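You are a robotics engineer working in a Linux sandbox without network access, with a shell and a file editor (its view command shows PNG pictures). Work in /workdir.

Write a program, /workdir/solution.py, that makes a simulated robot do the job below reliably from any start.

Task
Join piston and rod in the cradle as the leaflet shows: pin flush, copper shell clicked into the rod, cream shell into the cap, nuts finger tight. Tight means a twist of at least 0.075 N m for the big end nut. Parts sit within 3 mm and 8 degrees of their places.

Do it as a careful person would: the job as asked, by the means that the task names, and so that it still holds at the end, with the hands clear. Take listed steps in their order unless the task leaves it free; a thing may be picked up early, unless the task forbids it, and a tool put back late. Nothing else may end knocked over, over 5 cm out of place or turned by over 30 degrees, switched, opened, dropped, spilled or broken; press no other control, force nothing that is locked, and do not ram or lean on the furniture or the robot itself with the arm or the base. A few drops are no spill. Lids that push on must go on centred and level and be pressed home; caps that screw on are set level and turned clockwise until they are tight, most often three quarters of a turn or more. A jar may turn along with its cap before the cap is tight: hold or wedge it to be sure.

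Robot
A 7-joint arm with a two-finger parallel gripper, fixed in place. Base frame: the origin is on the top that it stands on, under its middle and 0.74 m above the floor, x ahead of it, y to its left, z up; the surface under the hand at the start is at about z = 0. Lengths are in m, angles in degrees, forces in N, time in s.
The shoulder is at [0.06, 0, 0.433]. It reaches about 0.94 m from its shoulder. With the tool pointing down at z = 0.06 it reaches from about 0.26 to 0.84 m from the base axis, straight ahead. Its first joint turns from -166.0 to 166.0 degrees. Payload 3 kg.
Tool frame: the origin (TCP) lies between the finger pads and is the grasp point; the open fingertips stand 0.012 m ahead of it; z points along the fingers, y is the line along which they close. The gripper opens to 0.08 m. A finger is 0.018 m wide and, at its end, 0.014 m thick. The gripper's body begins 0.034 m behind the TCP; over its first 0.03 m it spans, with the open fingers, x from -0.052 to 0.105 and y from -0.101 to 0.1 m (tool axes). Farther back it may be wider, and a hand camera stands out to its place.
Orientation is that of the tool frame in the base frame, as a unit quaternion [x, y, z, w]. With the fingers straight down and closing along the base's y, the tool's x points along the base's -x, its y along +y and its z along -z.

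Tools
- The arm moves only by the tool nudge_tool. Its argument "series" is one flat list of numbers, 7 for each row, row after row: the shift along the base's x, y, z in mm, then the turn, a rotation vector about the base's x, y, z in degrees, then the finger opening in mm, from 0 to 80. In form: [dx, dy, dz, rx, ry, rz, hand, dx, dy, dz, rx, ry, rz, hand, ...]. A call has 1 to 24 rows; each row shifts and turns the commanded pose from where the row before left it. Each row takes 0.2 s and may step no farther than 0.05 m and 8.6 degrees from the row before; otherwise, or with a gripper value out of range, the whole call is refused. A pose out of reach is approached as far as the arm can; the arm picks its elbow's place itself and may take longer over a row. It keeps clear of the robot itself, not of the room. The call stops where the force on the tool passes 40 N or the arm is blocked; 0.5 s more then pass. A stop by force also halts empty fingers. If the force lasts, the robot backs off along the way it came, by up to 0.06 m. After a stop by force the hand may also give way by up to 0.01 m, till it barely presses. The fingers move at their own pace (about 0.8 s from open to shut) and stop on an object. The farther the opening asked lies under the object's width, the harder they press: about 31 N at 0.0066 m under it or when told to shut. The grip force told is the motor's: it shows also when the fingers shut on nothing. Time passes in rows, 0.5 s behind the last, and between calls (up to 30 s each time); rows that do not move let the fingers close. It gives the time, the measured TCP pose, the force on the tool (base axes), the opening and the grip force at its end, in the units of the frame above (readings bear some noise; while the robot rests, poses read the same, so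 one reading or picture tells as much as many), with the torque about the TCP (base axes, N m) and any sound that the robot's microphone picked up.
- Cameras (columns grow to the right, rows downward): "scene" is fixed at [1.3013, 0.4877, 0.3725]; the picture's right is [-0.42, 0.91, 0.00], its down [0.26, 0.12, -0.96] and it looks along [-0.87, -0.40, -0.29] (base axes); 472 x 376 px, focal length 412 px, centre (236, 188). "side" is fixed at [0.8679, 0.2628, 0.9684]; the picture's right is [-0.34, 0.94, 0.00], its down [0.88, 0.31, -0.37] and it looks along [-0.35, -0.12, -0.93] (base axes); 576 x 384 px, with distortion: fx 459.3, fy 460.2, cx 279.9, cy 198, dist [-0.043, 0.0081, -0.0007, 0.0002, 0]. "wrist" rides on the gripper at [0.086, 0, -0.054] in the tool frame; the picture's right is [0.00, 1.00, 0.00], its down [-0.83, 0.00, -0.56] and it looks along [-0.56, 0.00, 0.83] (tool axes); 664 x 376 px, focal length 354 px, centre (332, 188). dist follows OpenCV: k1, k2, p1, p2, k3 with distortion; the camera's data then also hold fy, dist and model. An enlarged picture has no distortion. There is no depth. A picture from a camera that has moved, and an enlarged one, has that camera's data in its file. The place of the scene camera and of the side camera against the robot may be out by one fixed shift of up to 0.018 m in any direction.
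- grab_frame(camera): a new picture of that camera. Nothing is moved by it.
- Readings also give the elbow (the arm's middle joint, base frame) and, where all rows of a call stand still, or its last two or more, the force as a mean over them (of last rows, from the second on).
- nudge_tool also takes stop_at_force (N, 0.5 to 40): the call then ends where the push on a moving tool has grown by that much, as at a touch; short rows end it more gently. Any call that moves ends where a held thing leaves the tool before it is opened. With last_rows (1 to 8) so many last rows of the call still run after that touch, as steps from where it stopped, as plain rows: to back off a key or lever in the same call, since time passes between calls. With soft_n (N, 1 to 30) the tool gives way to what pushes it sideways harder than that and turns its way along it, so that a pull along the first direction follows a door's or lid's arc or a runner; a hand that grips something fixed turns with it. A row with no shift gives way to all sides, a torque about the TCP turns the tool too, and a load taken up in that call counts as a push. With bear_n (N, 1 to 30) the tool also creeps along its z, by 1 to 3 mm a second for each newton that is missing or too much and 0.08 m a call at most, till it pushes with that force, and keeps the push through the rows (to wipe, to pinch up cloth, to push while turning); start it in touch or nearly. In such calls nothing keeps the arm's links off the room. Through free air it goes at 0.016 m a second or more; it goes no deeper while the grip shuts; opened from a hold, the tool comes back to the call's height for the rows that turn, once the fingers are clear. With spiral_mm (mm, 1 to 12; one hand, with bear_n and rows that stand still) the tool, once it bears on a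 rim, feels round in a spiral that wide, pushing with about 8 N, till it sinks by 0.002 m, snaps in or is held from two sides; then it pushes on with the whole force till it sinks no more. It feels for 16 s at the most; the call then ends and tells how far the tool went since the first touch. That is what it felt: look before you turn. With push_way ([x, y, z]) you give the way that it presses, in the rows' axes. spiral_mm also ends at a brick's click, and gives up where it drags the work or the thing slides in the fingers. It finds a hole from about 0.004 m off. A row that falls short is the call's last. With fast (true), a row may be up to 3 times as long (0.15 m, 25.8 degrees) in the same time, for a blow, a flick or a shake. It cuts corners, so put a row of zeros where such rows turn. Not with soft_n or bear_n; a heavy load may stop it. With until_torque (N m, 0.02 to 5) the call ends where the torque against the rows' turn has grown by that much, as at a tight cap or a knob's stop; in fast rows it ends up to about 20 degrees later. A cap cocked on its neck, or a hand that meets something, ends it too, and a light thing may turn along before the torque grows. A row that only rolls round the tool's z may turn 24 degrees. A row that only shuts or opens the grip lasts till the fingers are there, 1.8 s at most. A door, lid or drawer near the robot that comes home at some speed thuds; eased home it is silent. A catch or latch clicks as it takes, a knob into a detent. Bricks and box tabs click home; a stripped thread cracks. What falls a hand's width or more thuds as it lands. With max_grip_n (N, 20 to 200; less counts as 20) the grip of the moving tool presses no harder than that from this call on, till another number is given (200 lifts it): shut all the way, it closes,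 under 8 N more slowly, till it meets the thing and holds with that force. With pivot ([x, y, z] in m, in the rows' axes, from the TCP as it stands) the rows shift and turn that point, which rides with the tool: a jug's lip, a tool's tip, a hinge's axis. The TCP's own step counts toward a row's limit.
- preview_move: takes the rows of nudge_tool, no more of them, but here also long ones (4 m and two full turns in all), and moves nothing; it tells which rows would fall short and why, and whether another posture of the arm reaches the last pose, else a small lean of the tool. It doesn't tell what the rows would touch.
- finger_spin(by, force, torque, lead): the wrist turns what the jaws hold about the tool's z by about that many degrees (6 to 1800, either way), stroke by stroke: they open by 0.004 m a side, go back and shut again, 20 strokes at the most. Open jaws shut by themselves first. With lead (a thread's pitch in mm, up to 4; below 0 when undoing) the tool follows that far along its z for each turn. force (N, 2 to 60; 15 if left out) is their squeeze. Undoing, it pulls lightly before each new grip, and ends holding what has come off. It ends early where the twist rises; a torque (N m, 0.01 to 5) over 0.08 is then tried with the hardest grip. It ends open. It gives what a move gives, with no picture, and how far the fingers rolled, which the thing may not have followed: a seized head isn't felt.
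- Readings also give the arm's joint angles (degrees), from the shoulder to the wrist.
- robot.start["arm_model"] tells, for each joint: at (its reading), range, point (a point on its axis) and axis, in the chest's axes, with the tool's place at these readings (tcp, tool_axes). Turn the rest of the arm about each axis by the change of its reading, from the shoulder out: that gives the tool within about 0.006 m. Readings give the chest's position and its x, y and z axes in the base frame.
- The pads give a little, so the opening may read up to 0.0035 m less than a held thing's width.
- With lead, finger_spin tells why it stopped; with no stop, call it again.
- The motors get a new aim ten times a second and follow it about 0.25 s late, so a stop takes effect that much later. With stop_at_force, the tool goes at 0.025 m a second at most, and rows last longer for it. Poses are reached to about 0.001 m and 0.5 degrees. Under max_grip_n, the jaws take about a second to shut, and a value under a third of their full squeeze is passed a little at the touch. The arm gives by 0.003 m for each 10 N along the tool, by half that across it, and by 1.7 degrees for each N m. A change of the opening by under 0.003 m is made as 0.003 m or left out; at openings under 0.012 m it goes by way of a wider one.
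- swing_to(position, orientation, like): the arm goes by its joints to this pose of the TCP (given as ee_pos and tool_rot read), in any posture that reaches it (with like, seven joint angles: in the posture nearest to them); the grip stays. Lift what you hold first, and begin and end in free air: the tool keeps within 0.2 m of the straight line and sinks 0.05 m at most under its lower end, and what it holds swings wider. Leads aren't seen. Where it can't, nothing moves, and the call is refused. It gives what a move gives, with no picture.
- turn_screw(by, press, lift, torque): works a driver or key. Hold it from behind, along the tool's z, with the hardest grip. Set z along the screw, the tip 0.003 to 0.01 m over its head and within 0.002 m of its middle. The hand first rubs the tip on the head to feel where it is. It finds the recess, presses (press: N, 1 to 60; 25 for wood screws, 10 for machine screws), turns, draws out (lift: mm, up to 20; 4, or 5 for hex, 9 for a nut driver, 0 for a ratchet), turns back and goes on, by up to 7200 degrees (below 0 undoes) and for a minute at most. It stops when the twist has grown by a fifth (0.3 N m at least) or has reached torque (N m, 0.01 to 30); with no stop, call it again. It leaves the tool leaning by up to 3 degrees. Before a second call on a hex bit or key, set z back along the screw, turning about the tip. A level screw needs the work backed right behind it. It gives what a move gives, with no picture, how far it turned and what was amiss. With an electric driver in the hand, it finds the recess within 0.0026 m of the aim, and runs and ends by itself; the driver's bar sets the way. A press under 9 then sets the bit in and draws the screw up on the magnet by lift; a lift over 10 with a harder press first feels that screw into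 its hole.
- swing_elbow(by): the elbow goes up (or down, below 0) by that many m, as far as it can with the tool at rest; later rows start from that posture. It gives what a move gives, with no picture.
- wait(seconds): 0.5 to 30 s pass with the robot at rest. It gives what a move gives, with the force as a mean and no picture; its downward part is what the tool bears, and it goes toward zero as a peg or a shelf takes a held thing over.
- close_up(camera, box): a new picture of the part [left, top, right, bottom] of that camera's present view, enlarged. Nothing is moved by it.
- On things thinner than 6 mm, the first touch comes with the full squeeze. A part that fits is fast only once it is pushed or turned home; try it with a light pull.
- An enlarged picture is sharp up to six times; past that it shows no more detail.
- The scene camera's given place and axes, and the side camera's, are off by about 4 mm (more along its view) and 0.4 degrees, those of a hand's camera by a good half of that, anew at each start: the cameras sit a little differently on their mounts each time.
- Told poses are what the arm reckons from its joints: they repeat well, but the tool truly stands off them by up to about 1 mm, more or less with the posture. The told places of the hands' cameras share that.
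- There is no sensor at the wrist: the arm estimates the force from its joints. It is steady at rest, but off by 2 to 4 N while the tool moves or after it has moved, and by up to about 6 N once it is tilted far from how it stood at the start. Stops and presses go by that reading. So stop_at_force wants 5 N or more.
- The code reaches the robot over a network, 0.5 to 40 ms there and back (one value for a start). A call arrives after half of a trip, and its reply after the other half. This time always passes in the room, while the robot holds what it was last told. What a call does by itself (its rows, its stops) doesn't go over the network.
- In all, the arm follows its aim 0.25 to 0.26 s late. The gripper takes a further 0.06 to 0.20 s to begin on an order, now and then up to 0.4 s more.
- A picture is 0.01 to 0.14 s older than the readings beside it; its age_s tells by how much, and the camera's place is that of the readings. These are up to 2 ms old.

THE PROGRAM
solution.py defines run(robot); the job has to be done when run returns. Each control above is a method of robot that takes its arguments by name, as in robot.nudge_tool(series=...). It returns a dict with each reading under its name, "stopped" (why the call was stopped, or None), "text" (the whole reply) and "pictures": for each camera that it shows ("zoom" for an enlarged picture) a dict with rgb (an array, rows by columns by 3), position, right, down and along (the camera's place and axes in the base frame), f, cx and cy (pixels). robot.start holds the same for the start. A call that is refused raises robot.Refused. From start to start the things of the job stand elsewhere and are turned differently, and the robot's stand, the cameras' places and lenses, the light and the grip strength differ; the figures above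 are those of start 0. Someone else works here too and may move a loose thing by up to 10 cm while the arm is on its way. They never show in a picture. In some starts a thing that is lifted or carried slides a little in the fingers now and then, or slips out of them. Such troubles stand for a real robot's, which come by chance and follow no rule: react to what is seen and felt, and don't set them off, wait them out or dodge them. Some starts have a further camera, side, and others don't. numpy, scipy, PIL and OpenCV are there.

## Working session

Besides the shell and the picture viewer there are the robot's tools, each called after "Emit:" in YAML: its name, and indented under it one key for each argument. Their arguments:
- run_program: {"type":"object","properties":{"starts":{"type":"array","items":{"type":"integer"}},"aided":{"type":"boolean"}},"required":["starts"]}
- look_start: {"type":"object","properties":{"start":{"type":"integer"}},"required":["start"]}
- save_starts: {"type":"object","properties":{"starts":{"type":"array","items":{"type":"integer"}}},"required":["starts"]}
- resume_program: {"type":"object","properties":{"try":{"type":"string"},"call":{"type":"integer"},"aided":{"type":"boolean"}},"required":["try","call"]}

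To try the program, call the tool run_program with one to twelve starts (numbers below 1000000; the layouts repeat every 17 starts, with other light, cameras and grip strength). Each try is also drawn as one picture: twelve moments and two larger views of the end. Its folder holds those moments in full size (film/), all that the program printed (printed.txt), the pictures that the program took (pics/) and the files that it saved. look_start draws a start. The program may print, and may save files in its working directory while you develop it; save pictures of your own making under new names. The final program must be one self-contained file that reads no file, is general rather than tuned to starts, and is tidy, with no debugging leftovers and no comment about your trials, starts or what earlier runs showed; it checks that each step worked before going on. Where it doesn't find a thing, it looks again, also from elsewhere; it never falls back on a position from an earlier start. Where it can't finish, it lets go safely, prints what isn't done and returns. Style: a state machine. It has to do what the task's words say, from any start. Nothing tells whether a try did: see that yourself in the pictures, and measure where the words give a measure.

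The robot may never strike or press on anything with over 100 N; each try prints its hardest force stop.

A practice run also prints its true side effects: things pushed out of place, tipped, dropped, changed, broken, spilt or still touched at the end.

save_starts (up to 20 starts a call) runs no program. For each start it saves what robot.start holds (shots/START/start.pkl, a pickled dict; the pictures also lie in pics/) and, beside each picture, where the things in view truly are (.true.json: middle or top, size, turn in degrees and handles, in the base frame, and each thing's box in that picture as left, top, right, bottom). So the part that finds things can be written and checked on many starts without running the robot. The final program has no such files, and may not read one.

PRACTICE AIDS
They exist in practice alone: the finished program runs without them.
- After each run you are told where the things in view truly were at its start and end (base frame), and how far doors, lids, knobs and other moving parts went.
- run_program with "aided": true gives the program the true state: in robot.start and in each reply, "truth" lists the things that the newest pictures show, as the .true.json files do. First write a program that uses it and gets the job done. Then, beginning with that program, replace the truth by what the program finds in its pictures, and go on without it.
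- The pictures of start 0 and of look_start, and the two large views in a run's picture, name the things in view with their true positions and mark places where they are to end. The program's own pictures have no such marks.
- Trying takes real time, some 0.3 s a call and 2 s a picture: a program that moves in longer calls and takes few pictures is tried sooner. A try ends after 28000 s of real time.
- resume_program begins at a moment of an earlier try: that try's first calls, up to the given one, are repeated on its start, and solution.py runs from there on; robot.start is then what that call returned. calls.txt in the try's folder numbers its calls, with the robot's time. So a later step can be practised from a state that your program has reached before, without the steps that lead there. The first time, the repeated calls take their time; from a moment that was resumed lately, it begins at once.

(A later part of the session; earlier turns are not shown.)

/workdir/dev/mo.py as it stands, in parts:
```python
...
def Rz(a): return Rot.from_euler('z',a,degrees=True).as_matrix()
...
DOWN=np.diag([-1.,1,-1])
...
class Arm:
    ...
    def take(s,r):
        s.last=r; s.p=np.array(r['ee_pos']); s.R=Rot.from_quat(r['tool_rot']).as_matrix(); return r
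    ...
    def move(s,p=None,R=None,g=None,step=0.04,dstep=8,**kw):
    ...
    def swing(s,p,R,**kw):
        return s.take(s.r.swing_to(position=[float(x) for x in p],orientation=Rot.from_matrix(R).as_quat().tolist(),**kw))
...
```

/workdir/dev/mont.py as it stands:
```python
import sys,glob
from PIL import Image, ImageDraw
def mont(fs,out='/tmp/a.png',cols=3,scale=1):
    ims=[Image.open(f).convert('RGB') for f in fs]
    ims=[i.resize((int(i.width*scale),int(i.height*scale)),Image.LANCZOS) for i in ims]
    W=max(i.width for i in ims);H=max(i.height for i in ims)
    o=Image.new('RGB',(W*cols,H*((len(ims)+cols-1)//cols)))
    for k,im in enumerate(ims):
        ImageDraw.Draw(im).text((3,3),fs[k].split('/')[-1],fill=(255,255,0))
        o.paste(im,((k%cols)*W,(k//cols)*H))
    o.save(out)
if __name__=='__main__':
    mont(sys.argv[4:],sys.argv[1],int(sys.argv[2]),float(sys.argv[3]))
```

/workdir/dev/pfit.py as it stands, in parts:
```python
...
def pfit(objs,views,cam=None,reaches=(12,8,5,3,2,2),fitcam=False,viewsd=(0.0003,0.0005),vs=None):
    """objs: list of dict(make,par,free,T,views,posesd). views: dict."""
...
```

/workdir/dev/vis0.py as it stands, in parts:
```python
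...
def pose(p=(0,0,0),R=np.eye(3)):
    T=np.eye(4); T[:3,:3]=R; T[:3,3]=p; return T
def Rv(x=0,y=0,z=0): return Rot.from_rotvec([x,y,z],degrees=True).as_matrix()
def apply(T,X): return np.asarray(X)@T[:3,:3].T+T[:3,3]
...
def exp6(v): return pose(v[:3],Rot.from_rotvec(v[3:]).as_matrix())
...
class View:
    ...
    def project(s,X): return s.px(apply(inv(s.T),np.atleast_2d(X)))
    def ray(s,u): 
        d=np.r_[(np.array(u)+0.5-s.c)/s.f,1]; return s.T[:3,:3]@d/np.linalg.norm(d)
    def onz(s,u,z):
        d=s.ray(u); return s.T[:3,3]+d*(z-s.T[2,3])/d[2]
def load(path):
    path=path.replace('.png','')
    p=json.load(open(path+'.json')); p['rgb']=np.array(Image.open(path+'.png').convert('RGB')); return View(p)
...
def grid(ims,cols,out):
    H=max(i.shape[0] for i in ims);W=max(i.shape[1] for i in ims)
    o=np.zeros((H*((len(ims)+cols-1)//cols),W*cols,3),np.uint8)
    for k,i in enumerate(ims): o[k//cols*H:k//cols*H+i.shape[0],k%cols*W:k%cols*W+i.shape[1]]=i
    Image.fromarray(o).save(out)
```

View /tmp/a.png

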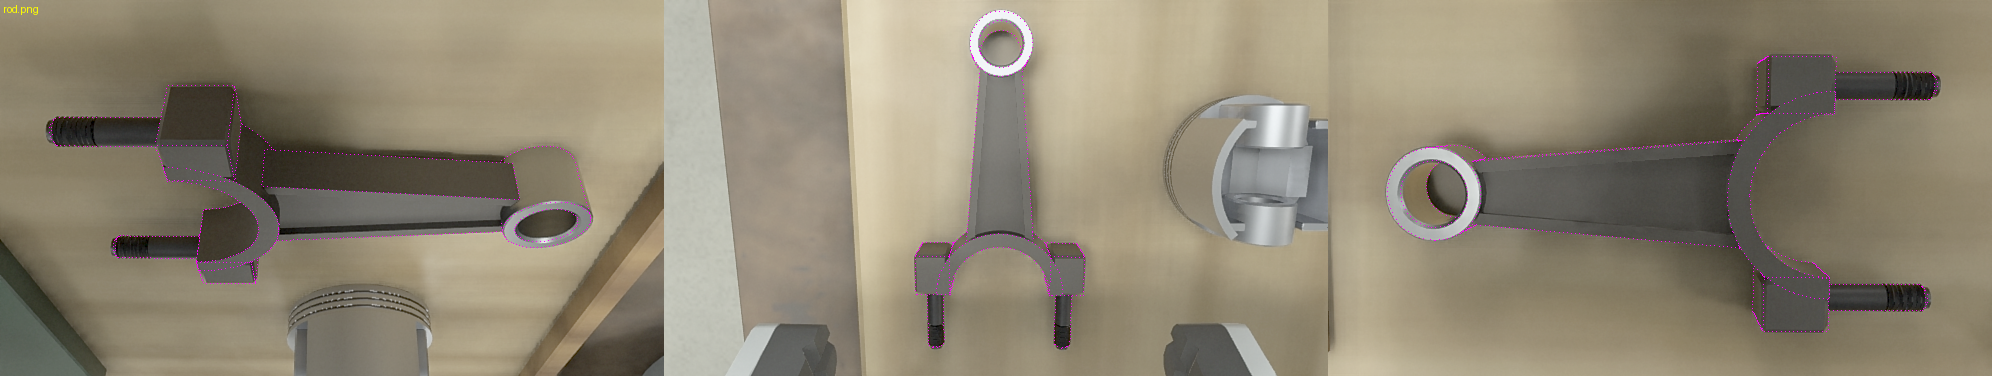

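View /tmp/b.png

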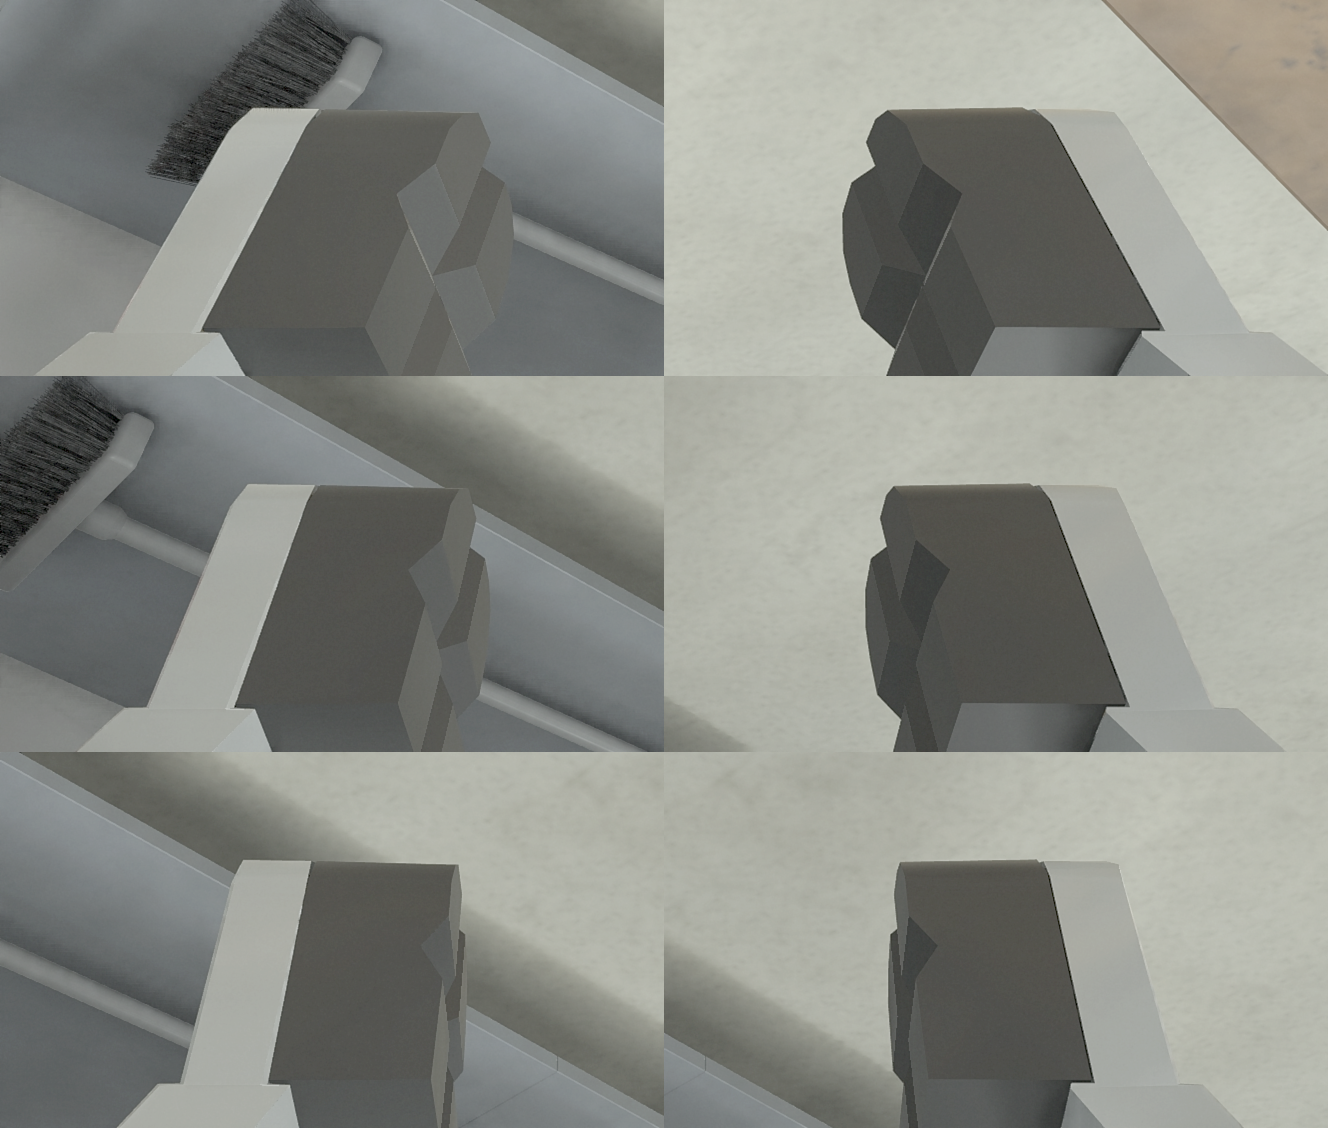

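```bash
cd /workdir/dev; cat > t4.py <<'E'
from pfit import *
import pickle,glob,sys
cam=pickle.load(open('cam4.pkl','rb'))
CAM_R=Rot.from_matrix(np.array([[0,1,0],[-0.8267,0,-0.5626],[-0.5626,0,0.8267]]).T).as_matrix()
M=pose([0.0857,0,-0.0548],CAM_R)
v={}
for n in [3,4,7,8,12,13]:
    v[n]=load(f'/workdir/runs/007_start4/pics/{n:03d}_zoom'); v[n].told=M; v[n].T=M@exp6(cam)
def tri(name,s,*o):
    A=np.zeros((3,3));b=np.zeros(3);L=[]
    for k,g,u in o:
        d=v[k].ray(u);Mm=np.eye(3)-np.outer(d,d);p=v[k].T[:3,3]-[0,s*g/2000,0];A+=Mm;b+=Mm@p;L.append((Mm,p))
    x=np.linalg.solve(A,b)
    print(name,x*1000,[round(float(np.linalg.norm(Mm@(x-p))*1000),2) for Mm,p in L])
tri('L pad base outer',-1,(3,80,(203,328)),(7,50,(237,331)),(12,20,(270,330)))
tri('R pad base outer',1,(4,80,(497,329)),(8,50,(463,330)),(13,20,(428,330)))
tri('L pad tip outer',-1,(3,80,(318,110)),(7,50,(316,110)),(12,20,(311,109)))
tri('L metal tip outer',-1,(3,80,(252,108)),(7,50,(247,108)),(12,20,(243,108)))
tri('L pad tip inner',-1,(3,80,(478,113)),(7,50,(467,112)),(12,20,(458,112)))
tri('R pad tip inner',1,(4,80,(226,110)),(8,50,(231,110)),(13,20,(237,110)))
tri('R metal tip outer',1,(4,80,(451,112)),(8,50,(452,112)),(13,20,(454,112)))
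tri('L metal base outer',-1,(3,80,(114,332)),(7,50,(147,332)),(12,20,(181,332)))
tri('R metal base outer',1,(4,80,(585,332)),(8,50,(547,332)),(13,20,(510,332)))
tri('L pad base inner',-1,(3,80,(366,328)),(7,50,(398,328)),(12,20,(430,328)))
tri('R pad base inner',1,(4,80,(332,327)),(8,50,(298,327)),(13,20,(264,327)))
E
python3 t4.py
```

```text
L pad base outer [ 8.57 -9.1  -5.5 ] [0.07, 0.08, 0.01]
R pad base outer [ 8.98  9.45 -5.66] [0.05, 0.02, 0.03]
L pad tip outer [ 7.91 -9.41 10.34] [0.05, 0.07, 0.07]
L metal tip outer [  7.68 -14.09  10.65] [0.02, 0.02, 0.02]
L pad tip inner [ 5.47  0.1  12.05] [0.07, 0.05, 0.05]
R pad tip inner [ 7.32  0.19 10.86] [0.02, 0.02, 0.02]
R metal tip outer [ 8.63 14.36  9.69] [0.02, 0.02, 0.02]
L metal base outer [  8.4  -14.24  -5.55] [0.02, 0.02, 0.02]
R metal base outer [ 9.72 13.85 -6.23] [0.02, 0.02, 0.02]
L pad base inner [ 8.17  0.   -5.15] [0.02, 0.0, 0.02]
R pad base inner [ 8.91  0.11 -5.47] [0.02, 0.0, 0.02]
```

```bash
cd /workdir
cat > dev/lay.py <<'E'
import pickle,json,numpy as np
CR={0:(.449,.173,45),1:(.343,.35,45),2:(.449,.244,45),3:(.245,.44,90),4:(.414,.279,45),5:(.44,.005,0),6:(.414,.279,45),7:(.414,.279,45),8:(.414,.279,45),9:(.414,.209,45),10:(.272,.421,45),11:(.44,-.145,0),12:(.414,.279,45),13:(.345,.44,90),14:(.379,.315,45),15:(.272,.35,45),16:(.343,.279,45)}
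def things(i):
    th={}
    for c in ['side','scene','wrist']:
        for t in json.load(open(f'/workdir/shots/{i}/pics/000_{c}.true.json'))['things']:
            if 'size' in t: th[(t['name'],tuple(t['centre']))]=t
    return list(th.values())
if __name__=='__main__':
  for i in range(17):
    x,y,a=CR[i]; c,s=np.cos(np.radians(a)),np.sin(np.radians(a))
    f=lambda p:(round((c*(p[0]-x)+s*(p[1]-y))*1000),round((-s*(p[0]-x)+c*(p[1]-y))*1000))
    out=[]
    for t in things(i):
        n={'slipper piston':'P','forged rod':'R','big end cap':'Cap','copper rod shell':'Cu','cream cap shell':'Cr','big end nut':'N'}.get(t['name'])
        if n: out.append(f"{n}{f(t['centre'])}z{round(t['centre'][2]*1000)}y{round((t['yaw']-a+90)%180-90)}"+(f"T{t['tilt']}" if t['tilt'] and n!='R' else ''))
    print(i,'base',f((0,0)),' '.join(out).replace(', ',','))
E
python3 dev/lay.py
cat > dev/e4.py <<'E'
def run(robot):
    A=Arm(robot)
    S=robot.start['pictures']['scene']
    az=np.degrees(np.arctan2(S['along'][1],S['along'][0]))
    p=np.array([0.62,0.12,0.25])
    for yaw,g in [(az+180,0),(az+90,0),(az+270,80)]:
        A.move(p,Rz(yaw)@DOWN,g=g); robot.wait(seconds=1)
        u=project(S,p+[0,0,0.07])[0]
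        robot.close_up(camera='scene',box=[int(u[0]-95),int(u[1]-76),int(u[0]+95),int(u[1]+76)])
        print(A.p,A.last['tool_rot'],A.last['joint angles'])
E
cat dev/mo.py dev/e4.py > solution.py
```

```text
0 base (-440, 195) P(-139,3)z36y-55 R(-199,-100)z22y82 Cap(-46,-161)z27y51 Cu(164,106)z23y-54 Cr(141,6)z23y35 N(81,-201)z7y49 N(356,-80)z7y-90
1 base (-490, -5) P(-146,83)z36y-72 R(-199,-100)z22y81 Cap(175,13)z27y-7 Cu(124,-185)z11y-73 Cr(121,4)z23y34 N(100,-106)z19y24 N(357,-169)z7y-7
2 base (-490, 145) P(-141,50)z36y-64 R(-199,-100)z22y81 Cap(9,-128)z27y43 Cu(165,57)z23y76 Cr(99,-150)z23y-8 N(342,81)z7y52 N(155,-60)z19y-89
3 base (-440, 245) P(-130,26)z36y89 R(-199,-100)z22y81 Cap(140,-189)z17y39T12 Cu(125,96)z23y-89 Cr(159,-104)z23y-62 N(130,28)z19y-50 N(-8,-190)z7y85T90
4 base (-490, 95) P(-210,5)z36y0 R(-199,-100)z22y83 Cap(121,77)z27y-25 Cu(123,-127)z23y72 Cr(-85,-157)z23y13 N(23,-198)z7y-69 N(170,27)z19y-63
5 base (-440, -5) P(-157,55)z36y4 R(-199,-100)z22y81 Cap(71,-127)z27y-46 Cu(-116,-192)z10y-85T90 Cr(151,-180)z17y27T50 N(341,119)z7y-88 N(15,-201)z7y28
6 base (-490, 95) P(68,-141)z36y76 R(-199,-100)z22y78 Cap(-149,33)z27y81 Cu(197,-191)z11y-8 Cr(267,-182)z11y-87 N(163,-23)z19y-13 N(156,42)z19y61
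7 base (-490, 95) P(-148,52)z36y-33 R(-199,-100)z22y83 Cap(-10,-126)z27y-56 Cu(132,2)z23y-84 Cr(131,90)z23y-27 N(284,-199)z7y-49 N(-49,-204)z7y82
8 base (-490, 95) P(-210,5)z36y0 R(-199,-100)z22y84 Cap(-7,-185)z21y21T26 Cu(349,-140)z11y51 Cr(140,-109)z23y-73 N(107,-16)z19y14 N(25,102)z19y72
9 base (-441, 145) P(-56,-185)z32y72T19 R(-199,-100)z22y63 Cap(52,-165)z27y34 Cu(127,-187)z12y-7T17 Cr(132,1)z23y-78 N(74,-103)z19y27 N(110,54)z19y51
10 base (-490, -105) P(-210,5)z36y0 R(-198,-100)z22y82 Cap(148,54)z27y88 Cu(277,-195)z11y23 Cr(153,-57)z23y74 N(142,-101)z19y27 N(26,-145)z19y-68
11 base (-440, 145) P(-210,5)z36y0 R(-199,-100)z22y82 Cap(141,44)z27y-57 Cu(158,-31)z23y74 Cr(182,-209)z11y-44 N(67,-138)z19y-86 N(13,-191)z7y57
12 base (-490, 95) P(-150,7)z36y72 R(-199,-100)z22y83 Cap(-85,-208)z15y-89 Cu(-42,-144)z23y76 Cr(97,-165)z23y-1 N(356,-103)z7y-90 N(334,50)z7y-54
13 base (-440, 345) P(-210,5)z36y0 R(-199,-100)z22y78 Cap(131,-163)z27y-75 Cu(-110,-15)z23y-2 Cr(135,-46)z23y86 N(-79,-121)z19y76 N(30,-189)z7y86
14 base (-491, 45) P(-124,20)z36y0 R(-199,-100)z22y83 Cap(353,-81)z15y-32 Cu(-79,-190)z11y57 Cr(-76,-120)z23y-43 N(38,-187)z7y24T90 N(132,-203)z7y32
15 base (-440, -55) P(-15,-142)z36y-57 R(-199,-100)z22y70 Cap(132,10)z27y83 Cu(350,-120)z11y-55 Cr(89,-156)z23y-18 N(308,-204)z7y-83 N(157,54)z19y1
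16 base (-440, 45) P(-148,52)z36y22 R(-199,-100)z22y78 Cap(93,-144)z27y-9 Cu(45,-144)z23y-32 Cr(156,-83)z23y40 N(356,21)z7y-27 N(75,106)z19y64
```

Emit:
run_program:
  starts: [9]

```text
start 9: the program ran to its end; ended at 16 s after 9 calls; force stops 0; side effects: none; picture: runs/008_start9/film.png
truly, at the start (base frame, m): slipper piston middle [0.505, 0.039, 0.032], turned -63.0 degrees; forged rod middle [0.344, -0.002, 0.022], turned -72.0 degrees; bright piston pin middle [0.569, 0.379, 0.02], turned -43.0 degrees; big end cap middle [0.568, 0.129, 0.027], turned 79.0 degrees; copper rod shell middle [0.636, 0.167, 0.012], turned 38.0 degrees; cream cap shell middle [0.506, 0.303, 0.023], turned -33.0 degrees; big end nut middle [0.539, 0.188, 0.019], turned -108.0 degrees; big end nut middle [0.454, 0.325, 0.019], turned 96.0 degrees; piston cradle middle [0.414, 0.209, 0.089], turned 45.0 degrees; piston job board middle [0.428, 0.195, 0.012], turned 45.0 degrees
truly, at the end (base frame, m): slipper piston middle [0.505, 0.039, 0.032], turned -63.0 degrees; forged rod middle [0.344, -0.002, 0.022], turned -72.0 degrees; bright piston pin middle [0.569, 0.379, 0.02], turned -43.0 degrees; big end cap middle [0.568, 0.129, 0.027], turned 79.0 degrees; copper rod shell middle [0.636, 0.167, 0.012], turned 38.0 degrees; cream cap shell middle [0.506, 0.303, 0.023], turned -33.0 degrees; big end nut middle [0.539, 0.188, 0.019], turned -108.0 degrees; big end nut middle [0.454, 0.325, 0.019], turned 96.0 degrees; piston cradle middle [0.414, 0.209, 0.089], turned 45.0 degrees; piston job board middle [0.428, 0.195, 0.012], turned 45.0 degrees
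[0.6199 0.1188 0.2501] [0.011, 1.0, -0.002, -0.001] [34.0, 20.4, -22.1, 122.2, 11.6, 39.5, 5.4]
[0.6198 0.1214 0.25  ] [0.714, 0.7, 0.001, 0.002] [48.9, 23.6, -37.0, 121.8, 21.4, 40.8, 88.8]
[0.6202 0.1191 0.2501] [-0.702, 0.713, -0.001, 0.001] [20.1, 19.1, -8.2, 122.5, 4.2, 38.7, -80.0]
```

```bash
cd /workdir; python3 dev/mont.py /tmp/a.png 3 1.3 runs/008_start9/pics/*zoom.png; cat runs/008_start9/pics/*zoom.json | head -c 300
```

```text
{"position": [1.2546, 0.0977, 0.3992], "right": [0.02, 0.9998, 0.0], "down": [0.2893, -0.0058, -0.9572], "along": [-0.957, 0.0191, -0.2893], "f": 1085.2, "cx": 221.2, "cy": 376.0, "age_s": 0.097}{"position": [1.2546, 0.0977, 0.3992], "right": [0.02, 0.9998, 0.0], "down": [0.2893, -0.0058, -0.9572], 
```

View /tmp/a.png

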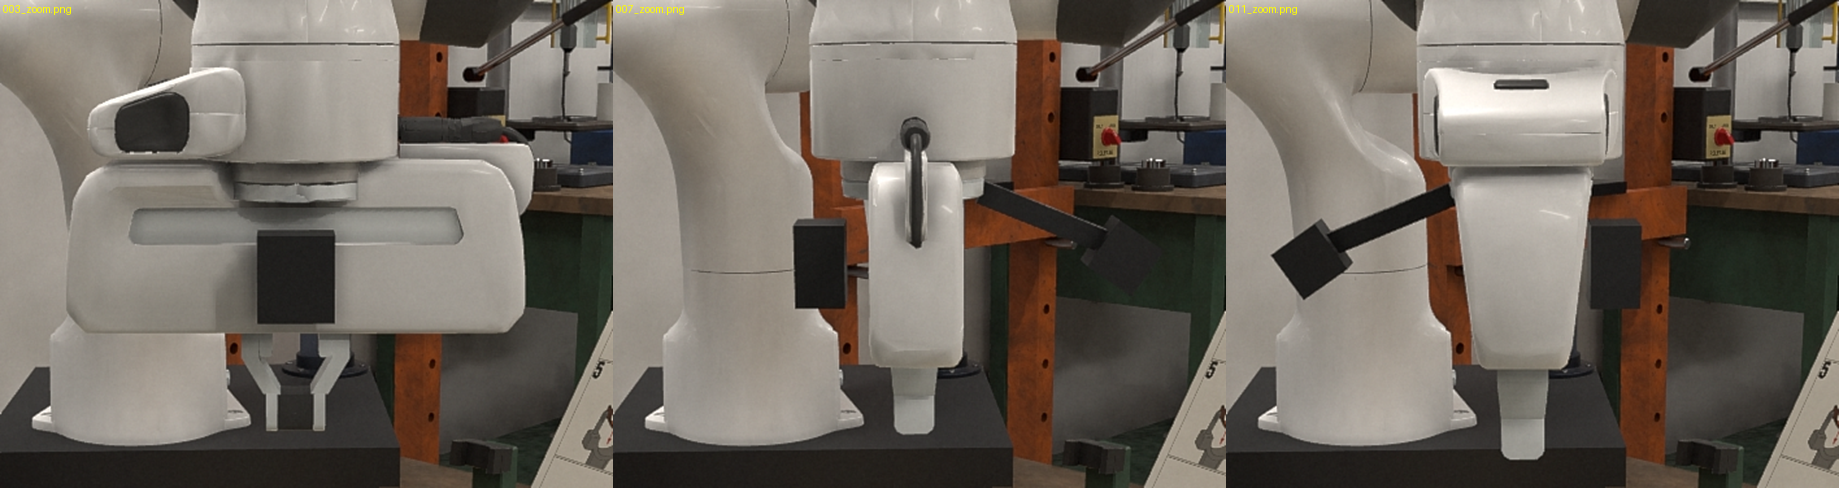

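```bash
cd /workdir
cat > dev/t5.py <<'E'
from vis0 import *
import pickle
from lay import CR
ims=[]
for i in [1,3,7,8,10,11,14,16,5]:
    s=pickle.load(open(f'/workdir/shots/{i}/start.pkl','rb')); print(i,s['chest position'],s['arm_model']['point'][0],end='; ')
    v=View(s['pictures']['side']); im=v.rgb.copy()
    def poly(P,col):
        cv2.polylines(im,[np.round(v.project(np.array(P))).astype(np.int32)],True,col,1)
    poly([(-0.2,-0.15,0.1),(0.2,-0.15,0.1),(0.2,0.15,0.1),(-0.2,0.15,0.1)],(255,0,255))
    x,y,a=CR[i]; C=pose([x,y,0],Rv(z=a))
    poly(apply(C,[(-0.6,-0.23,0),(0.6,-0.23,0),(0.6,0.4,0),(-0.6,0.4,0)]),(0,255,255))
    poly(apply(C,[(-0.3,0.15,0),(0.3,0.15,0),(0.3,0.34,0.265),(-0.3,0.34,0.265)]),(255,255,0))
    ims.append(im)
grid(ims,3,'/tmp/a.png')
E
cd dev; python3 t5.py; cd ..
cat > dev/e5.py <<'E'
def run(robot):
    np.set_printoptions(precision=2,suppress=True,linewidth=200)
    A=Arm(robot)
    A.move([0.45,0.1,0.25]); p0=A.p.copy()
    def n(*row,**kw):
        r=robot.nudge_tool(series=[float(x) for x in row],**kw); A.take(r)
        print(row,kw,(A.p-p0)*1000,Rot.from_matrix(A.R@DOWN.T).as_rotvec(degrees=True),r['force'],r['clock'],r['opening'],r['grasp_force'])
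    n(0,0,0,0,0,0,80); n(0,0,0,0,0,0,80)
    for i in range(4): n(0.3,0,0,0,0,0,80)
    for i in range(4): n(0,-0.3,0,0,0,0,80)
    for i in range(3): n(0,0,0.3,0,0,0,80)
    n(0,0,-40,0,0,0,80); n(0,0,0,0,0,0,80); n(0,0,40,0,0,0,80);n(0,0,0,0,0,0,80)
    n(0,0,0,0.3,0,0,80); n(0,0,0,0,0,0.5,80)
    n(0,0,-20,0,0,0,80,stop_at_force=5); n(0,0,20,0,0,0,80,stop_at_force=5)
    n(0,0,0,0,0,0,0);n(0,0,0,0,0,0,0,max_grip_n=25);n(0,0,0,0,0,0,30)
    for like in ([12,10,0,140,0,35,12],[40,10,-30,140,0,35,12]):
        r=A.swing([0.45,0.1,0.25],DOWN,like=like); print(r['joint angles'],A.p,r['clock'])
        r=A.move([0.45,0.1,0.15]); print(r['joint angles'])
    print(r['text'])
    print(robot.wait(seconds=0.5)['text'])
E
cat dev/mo.py dev/e5.py > solution.py
```

```text
1 [0.0, 0.0, 0.4331] [0.06, 0.0, 0.0]; 3 [0.0, 0.0, 0.4328] [0.06, 0.0, 0.0]; 7 [0.0, 0.0002, 0.4329] [0.06, 0.0, 0.0]; 8 [-0.0, 0.0, 0.433] [0.06, 0.0, 0.0]; 10 [0.0, 0.0001, 0.433] [0.06, 0.0, 0.0]; 11 [0.0, 0.0, 0.4331] [0.06, 0.0, 0.0]; 14 [-0.0001, -0.0002, 0.4329] [0.06, 0.0, 0.0]; 16 [-0.0002, 0.0001, 0.433] [0.06, 0.0, 0.0]; 5 [-0.0001, 0.0001, 0.433] [0.06, 0.0, 0.0]; 
```

Emit:
run_program:
  starts: [0]
  aided: true

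```text
start 0: the program ran to its end; ended at 27 s after 30 calls; force stops 0; side effects: none; picture: runs/009_start0/film.png
truly, at the start (base frame, m): slipper piston middle [0.349, 0.077, 0.036], turned -10.0 degrees; forged rod middle [0.379, -0.038, 0.022], turned -53.0 degrees; bright piston pin middle [0.604, 0.343, 0.02], turned -41.0 degrees; big end cap middle [0.53, 0.027, 0.027], turned 96.0 degrees; copper rod shell middle [0.49, 0.364, 0.023], turned -9.0 degrees; cream cap shell middle [0.545, 0.277, 0.023], turned -100.0 degrees; big end nut middle [0.648, 0.088, 0.007], turned -86.0 degrees; big end nut middle [0.757, 0.368, 0.007], turned -45.0 degrees; piston cradle middle [0.449, 0.173, 0.089], turned 45.0 degrees; piston job board middle [0.463, 0.159, 0.012], turned 45.0 degrees
truly, at the end (base frame, m): slipper piston middle [0.349, 0.077, 0.036], turned -10.0 degrees; forged rod middle [0.379, -0.038, 0.022], turned -53.0 degrees; bright piston pin middle [0.604, 0.343, 0.02], turned -41.0 degrees; big end cap middle [0.53, 0.027, 0.027], turned 96.0 degrees; copper rod shell middle [0.49, 0.364, 0.023], turned -9.0 degrees; cream cap shell middle [0.545, 0.277, 0.023], turned -100.0 degrees; big end nut middle [0.648, 0.088, 0.007], turned -86.0 degrees; big end nut middle [0.757, 0.368, 0.007], turned -45.0 degrees; piston cradle middle [0.449, 0.173, 0.089], turned 45.0 degrees; piston job board middle [0.463, 0.159, 0.012], turned 45.0 degrees; piston leaflet middle [0.296, 0.468, 0.133], turned 43.0 degrees
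, 0, 0, 0, 0, 80) {} [ 1.2 -0.6 -0.4] [0. 0. 0.] [-1.5, -0.6, 0.7] 8.8 0.0799 0.2
(0, 0, 0.3, 0, 0, 0, 80) {} [ 1.2 -0.6 -0.4] [0. 0. 0.] [-1.4, -0.7, 0.7] 9.6 0.0799 0.1
(0, 0, 0.3, 0, 0, 0, 80) {} [ 1.9 -1.6  0.7] [ 0.   -0.11  0.  ] [-1.5, 0.5, 0.6] 10.3 0.0799 0.0
(0, 0, 0.3, 0, 0, 0, 80) {} [ 1.8 -1.5  0.6] [0. 0. 0.] [-1.4, 0.5, 0.5] 11.0 0.0799 0.0
(0, 0, -40, 0, 0, 0, 80) {} [  1.2  -0.7 -39.6] [0. 0. 0.] [-1.7, -1.0, 1.0] 11.7 0.0799 0.1
(0, 0, 0, 0, 0, 0, 80) {} [  0.8  -1.5 -39.4] [ 0.   -0.11  0.  ] [-1.2, -0.7, 0.8] 12.5 0.0799 0.1
(0, 0, 40, 0, 0, 0, 80) {} [ 1.2 -1.5  0.7] [ 0.   -0.11  0.  ] [-1.0, -1.3, -0.8] 13.2 0.0799 0.0
(0, 0, 0, 0, 0, 0, 80) {} [ 1.3 -1.5  0.7] [ 0.   -0.11  0.  ] [-1.0, -1.3, -0.6] 13.9 0.0799 0.0
(0, 0, 0, 0.3, 0, 0, 80) {} [ 1.2 -1.5  0.7] [0. 0. 0.] [-1.0, -1.2, -0.7] 14.7 0.0799 0.0
(0, 0, 0, 0, 0, 0.5, 80) {} [ 1.2 -1.5  0.6] [0.57 0.23 0.46] [-0.3, -1.0, -0.1] 15.4 0.0799 0.0
(0, 0, -20, 0, 0, 0, 80) {'stop_at_force': 5} [  1.   -1.3 -19.3] [0.46 0.23 0.46] [-0.8, 0.4, 1.0] 16.7 0.0799 0.1
(0, 0, 20, 0, 0, 0, 80) {'stop_at_force': 5} [ 1.4 -0.9  0.7] [0.46 0.11 0.46] [-0.7, 0.1, -1.6] 18.1 0.0799 0.0
(0, 0, 0, 0, 0, 0, 0) {} [ 0.6 -1.2  0.5] [0.46 0.23 0.46] [-0.2, 0.2, -1.3] 19.6 0.0 23.4
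(0, 0, 0, 0, 0, 0, 0) {'max_grip_n': 25} [ 0.6 -1.2  0.5] [0.46 0.23 0.46] [-0.2, 0.1, -1.2] 20.3 0.0 23.1
(0, 0, 0, 0, 0, 0, 30) {} [ 0.6 -1.2  0.5] [0.46 0.23 0.46] [-0.1, 0.1, -1.2] 21.5 0.0299 0.1
[12.4, -4.3, 2.0, 155.7, 0.2, 28.5, 14.2] [0.45 0.1  0.25] 22.2
[12.7, 14.7, 1.4, 154.1, -1.8, 11.4, 15.8]
[39.1, -4.8, -25.5, 155.6, -4.4, 28.9, 17.6] [0.45 0.1  0.25] 24.9
[34.6, 15.7, -15.8, 153.5, 20.3, 12.3, -0.4]
clock: 26.1
ee_pos: [0.4502, 0.0999, 0.1496]
tool_rot: [0.0, 1.0, 0.0, -0.001]
force: [-2.1, -0.4, 0.2]
wrist_torque: [0.03, -0.29, 0.09]
opening: 0.0799
grasp_force: 0.1
joint angles: [34.6, 15.7, -15.8, 153.5, 20.3, 12.3, -0.4]
elbow: [0.206, 0.0741, 0.7159]
joints allow a turn about the tool's z of: [150.0, -270.0]
chest position: [0.0001, -0.0001, 0.4331]
chest axes: [[1.0, 0.0, 0.0], [0.0, 1.0, 0.0], [0.0, 0.0, 1.0]]
clock: 27.1
ee_pos: [0.4501, 0.1001, 0.1499]
tool_rot: [0.0, 1.0, 0.0, -0.001]
force: [-1.9, -0.4, 0.0]
mean force: [-1.92, -0.39, 0.09]
wrist_torque: [0.03, -0.3, 0.09]
opening: 0.0799
grasp_force: 0.1
joint angles: [34.7, 15.6, -15.8, 153.5, 20.2, 12.3, -0.3]
elbow: [0.2061, 0.073, 0.716]
chest position: [0.0001, -0.0001, 0.4331]
chest axes: [[1.0, 0.0, 0.0], [0.0, 1.0, 0.0], [0.0, 0.0, 1.0]]
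```

View /tmp/a.png

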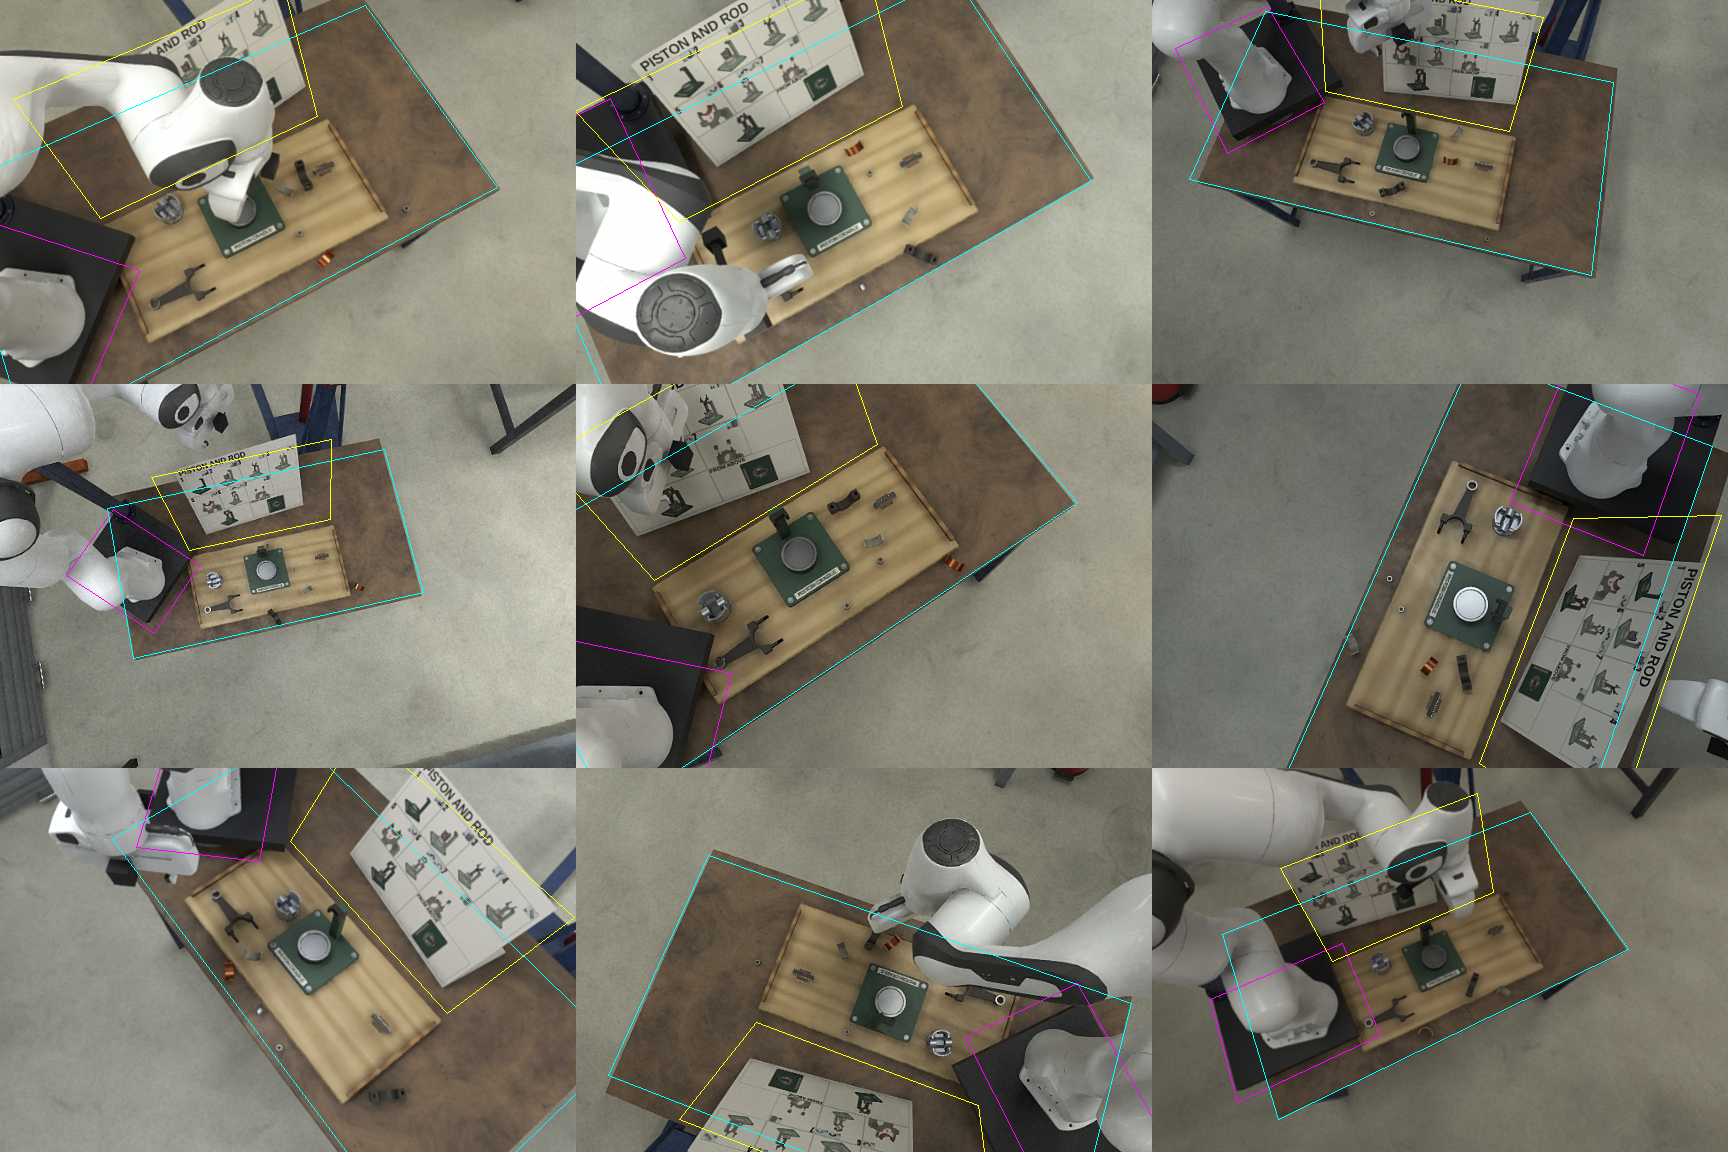

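```bash
cd /workdir; head -12 runs/009_start0/printed.txt; cd dev; python3 - <<'E'
from vis0 import *
import pickle
for i,u in [(1,(134,235)),(10,(712-576,634-384)),(16,(953-576,1066-768)),(16,(1080-576,1006-768)),(14,(287,850-768)),(7,(1324-1152,101)),(7,(1232-1152,139))]:
    v=View(pickle.load(open(f'/workdir/shots/{i}/start.pkl','rb'))['pictures']['side']); print(i,v.onz(u,0.1).round(3))
E
```

```text
(0, 0, 0, 0, 0, 0, 80) {} [ 0.   0.  -0.2] [0. 0. 0.] [-1.1, -1.7, 0.2] 2.2 0.0799 0.0
(0, 0, 0, 0, 0, 0, 80) {} [ 0.   0.  -0.2] [ 0.   -0.11  0.  ] [-1.2, -1.7, 0.2] 3.0 0.0799 0.1
(0.3, 0, 0, 0, 0, 0, 80) {} [ 0.  -0.1 -0.2] [0. 0. 0.] [-1.2, -1.7, 0.2] 3.7 0.0799 0.0
(0.3, 0, 0, 0, 0, 0, 80) {} [ 0.  -0.1 -0.2] [0. 0. 0.] [-1.2, -1.7, 0.3] 4.4 0.0799 0.1
(0.3, 0, 0, 0, 0, 0, 80) {} [ 0.8  0.3 -0.3] [0. 0. 0.] [-1.5, -1.1, 0.2] 5.2 0.0799 0.0
(0.3, 0, 0, 0, 0, 0, 80) {} [ 0.8  0.3 -0.3] [0. 0. 0.] [-1.6, -1.2, 0.3] 5.9 0.0799 0.1
(0, -0.3, 0, 0, 0, 0, 80) {} [ 1.2 -0.6 -0.4] [0. 0. 0.] [-1.4, -0.7, 0.7] 6.6 0.0799 0.1
(0, -0.3, 0, 0, 0, 0, 80) {} [ 1.2 -0.6 -0.4] [0. 0. 0.] [-1.5, -0.7, 0.7] 7.3 0.0799 0.1
(0, -0.3, 0, 0, 0, 0, 80) {} [ 1.2 -0.6 -0.4] [0. 0. 0.] [-1.5, -0.6, 0.7] 8.1 0.0799 0.1
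(0, -0.3, 0, 0, 0, 0, 80) {} [ 1.2 -0.6 -0.4] [0. 0. 0.] [-1.5, -0.6, 0.7] 8.8 0.0799 0.2
(0, 0, 0.3, 0, 0, 0, 80) {} [ 1.2 -0.6 -0.4] [0. 0. 0.] [-1.4, -0.7, 0.7] 9.6 0.0799 0.1
(0, 0, 0.3, 0, 0, 0, 80) {} [ 1.9 -1.6  0.7] [ 0.   -0.11  0.  ] [-1.5, 0.5, 0.6] 10.3 0.0799 0.0
1 [0.16  0.217 0.1  ]
10 [0.144 0.215 0.1  ]
16 [0.154 0.204 0.1  ]
16 [ 0.15  -0.128  0.1  ]
14 [0.16  0.213 0.1  ]
7 [0.196 0.151 0.1  ]
7 [ 0.169 -0.121  0.1  ]
```

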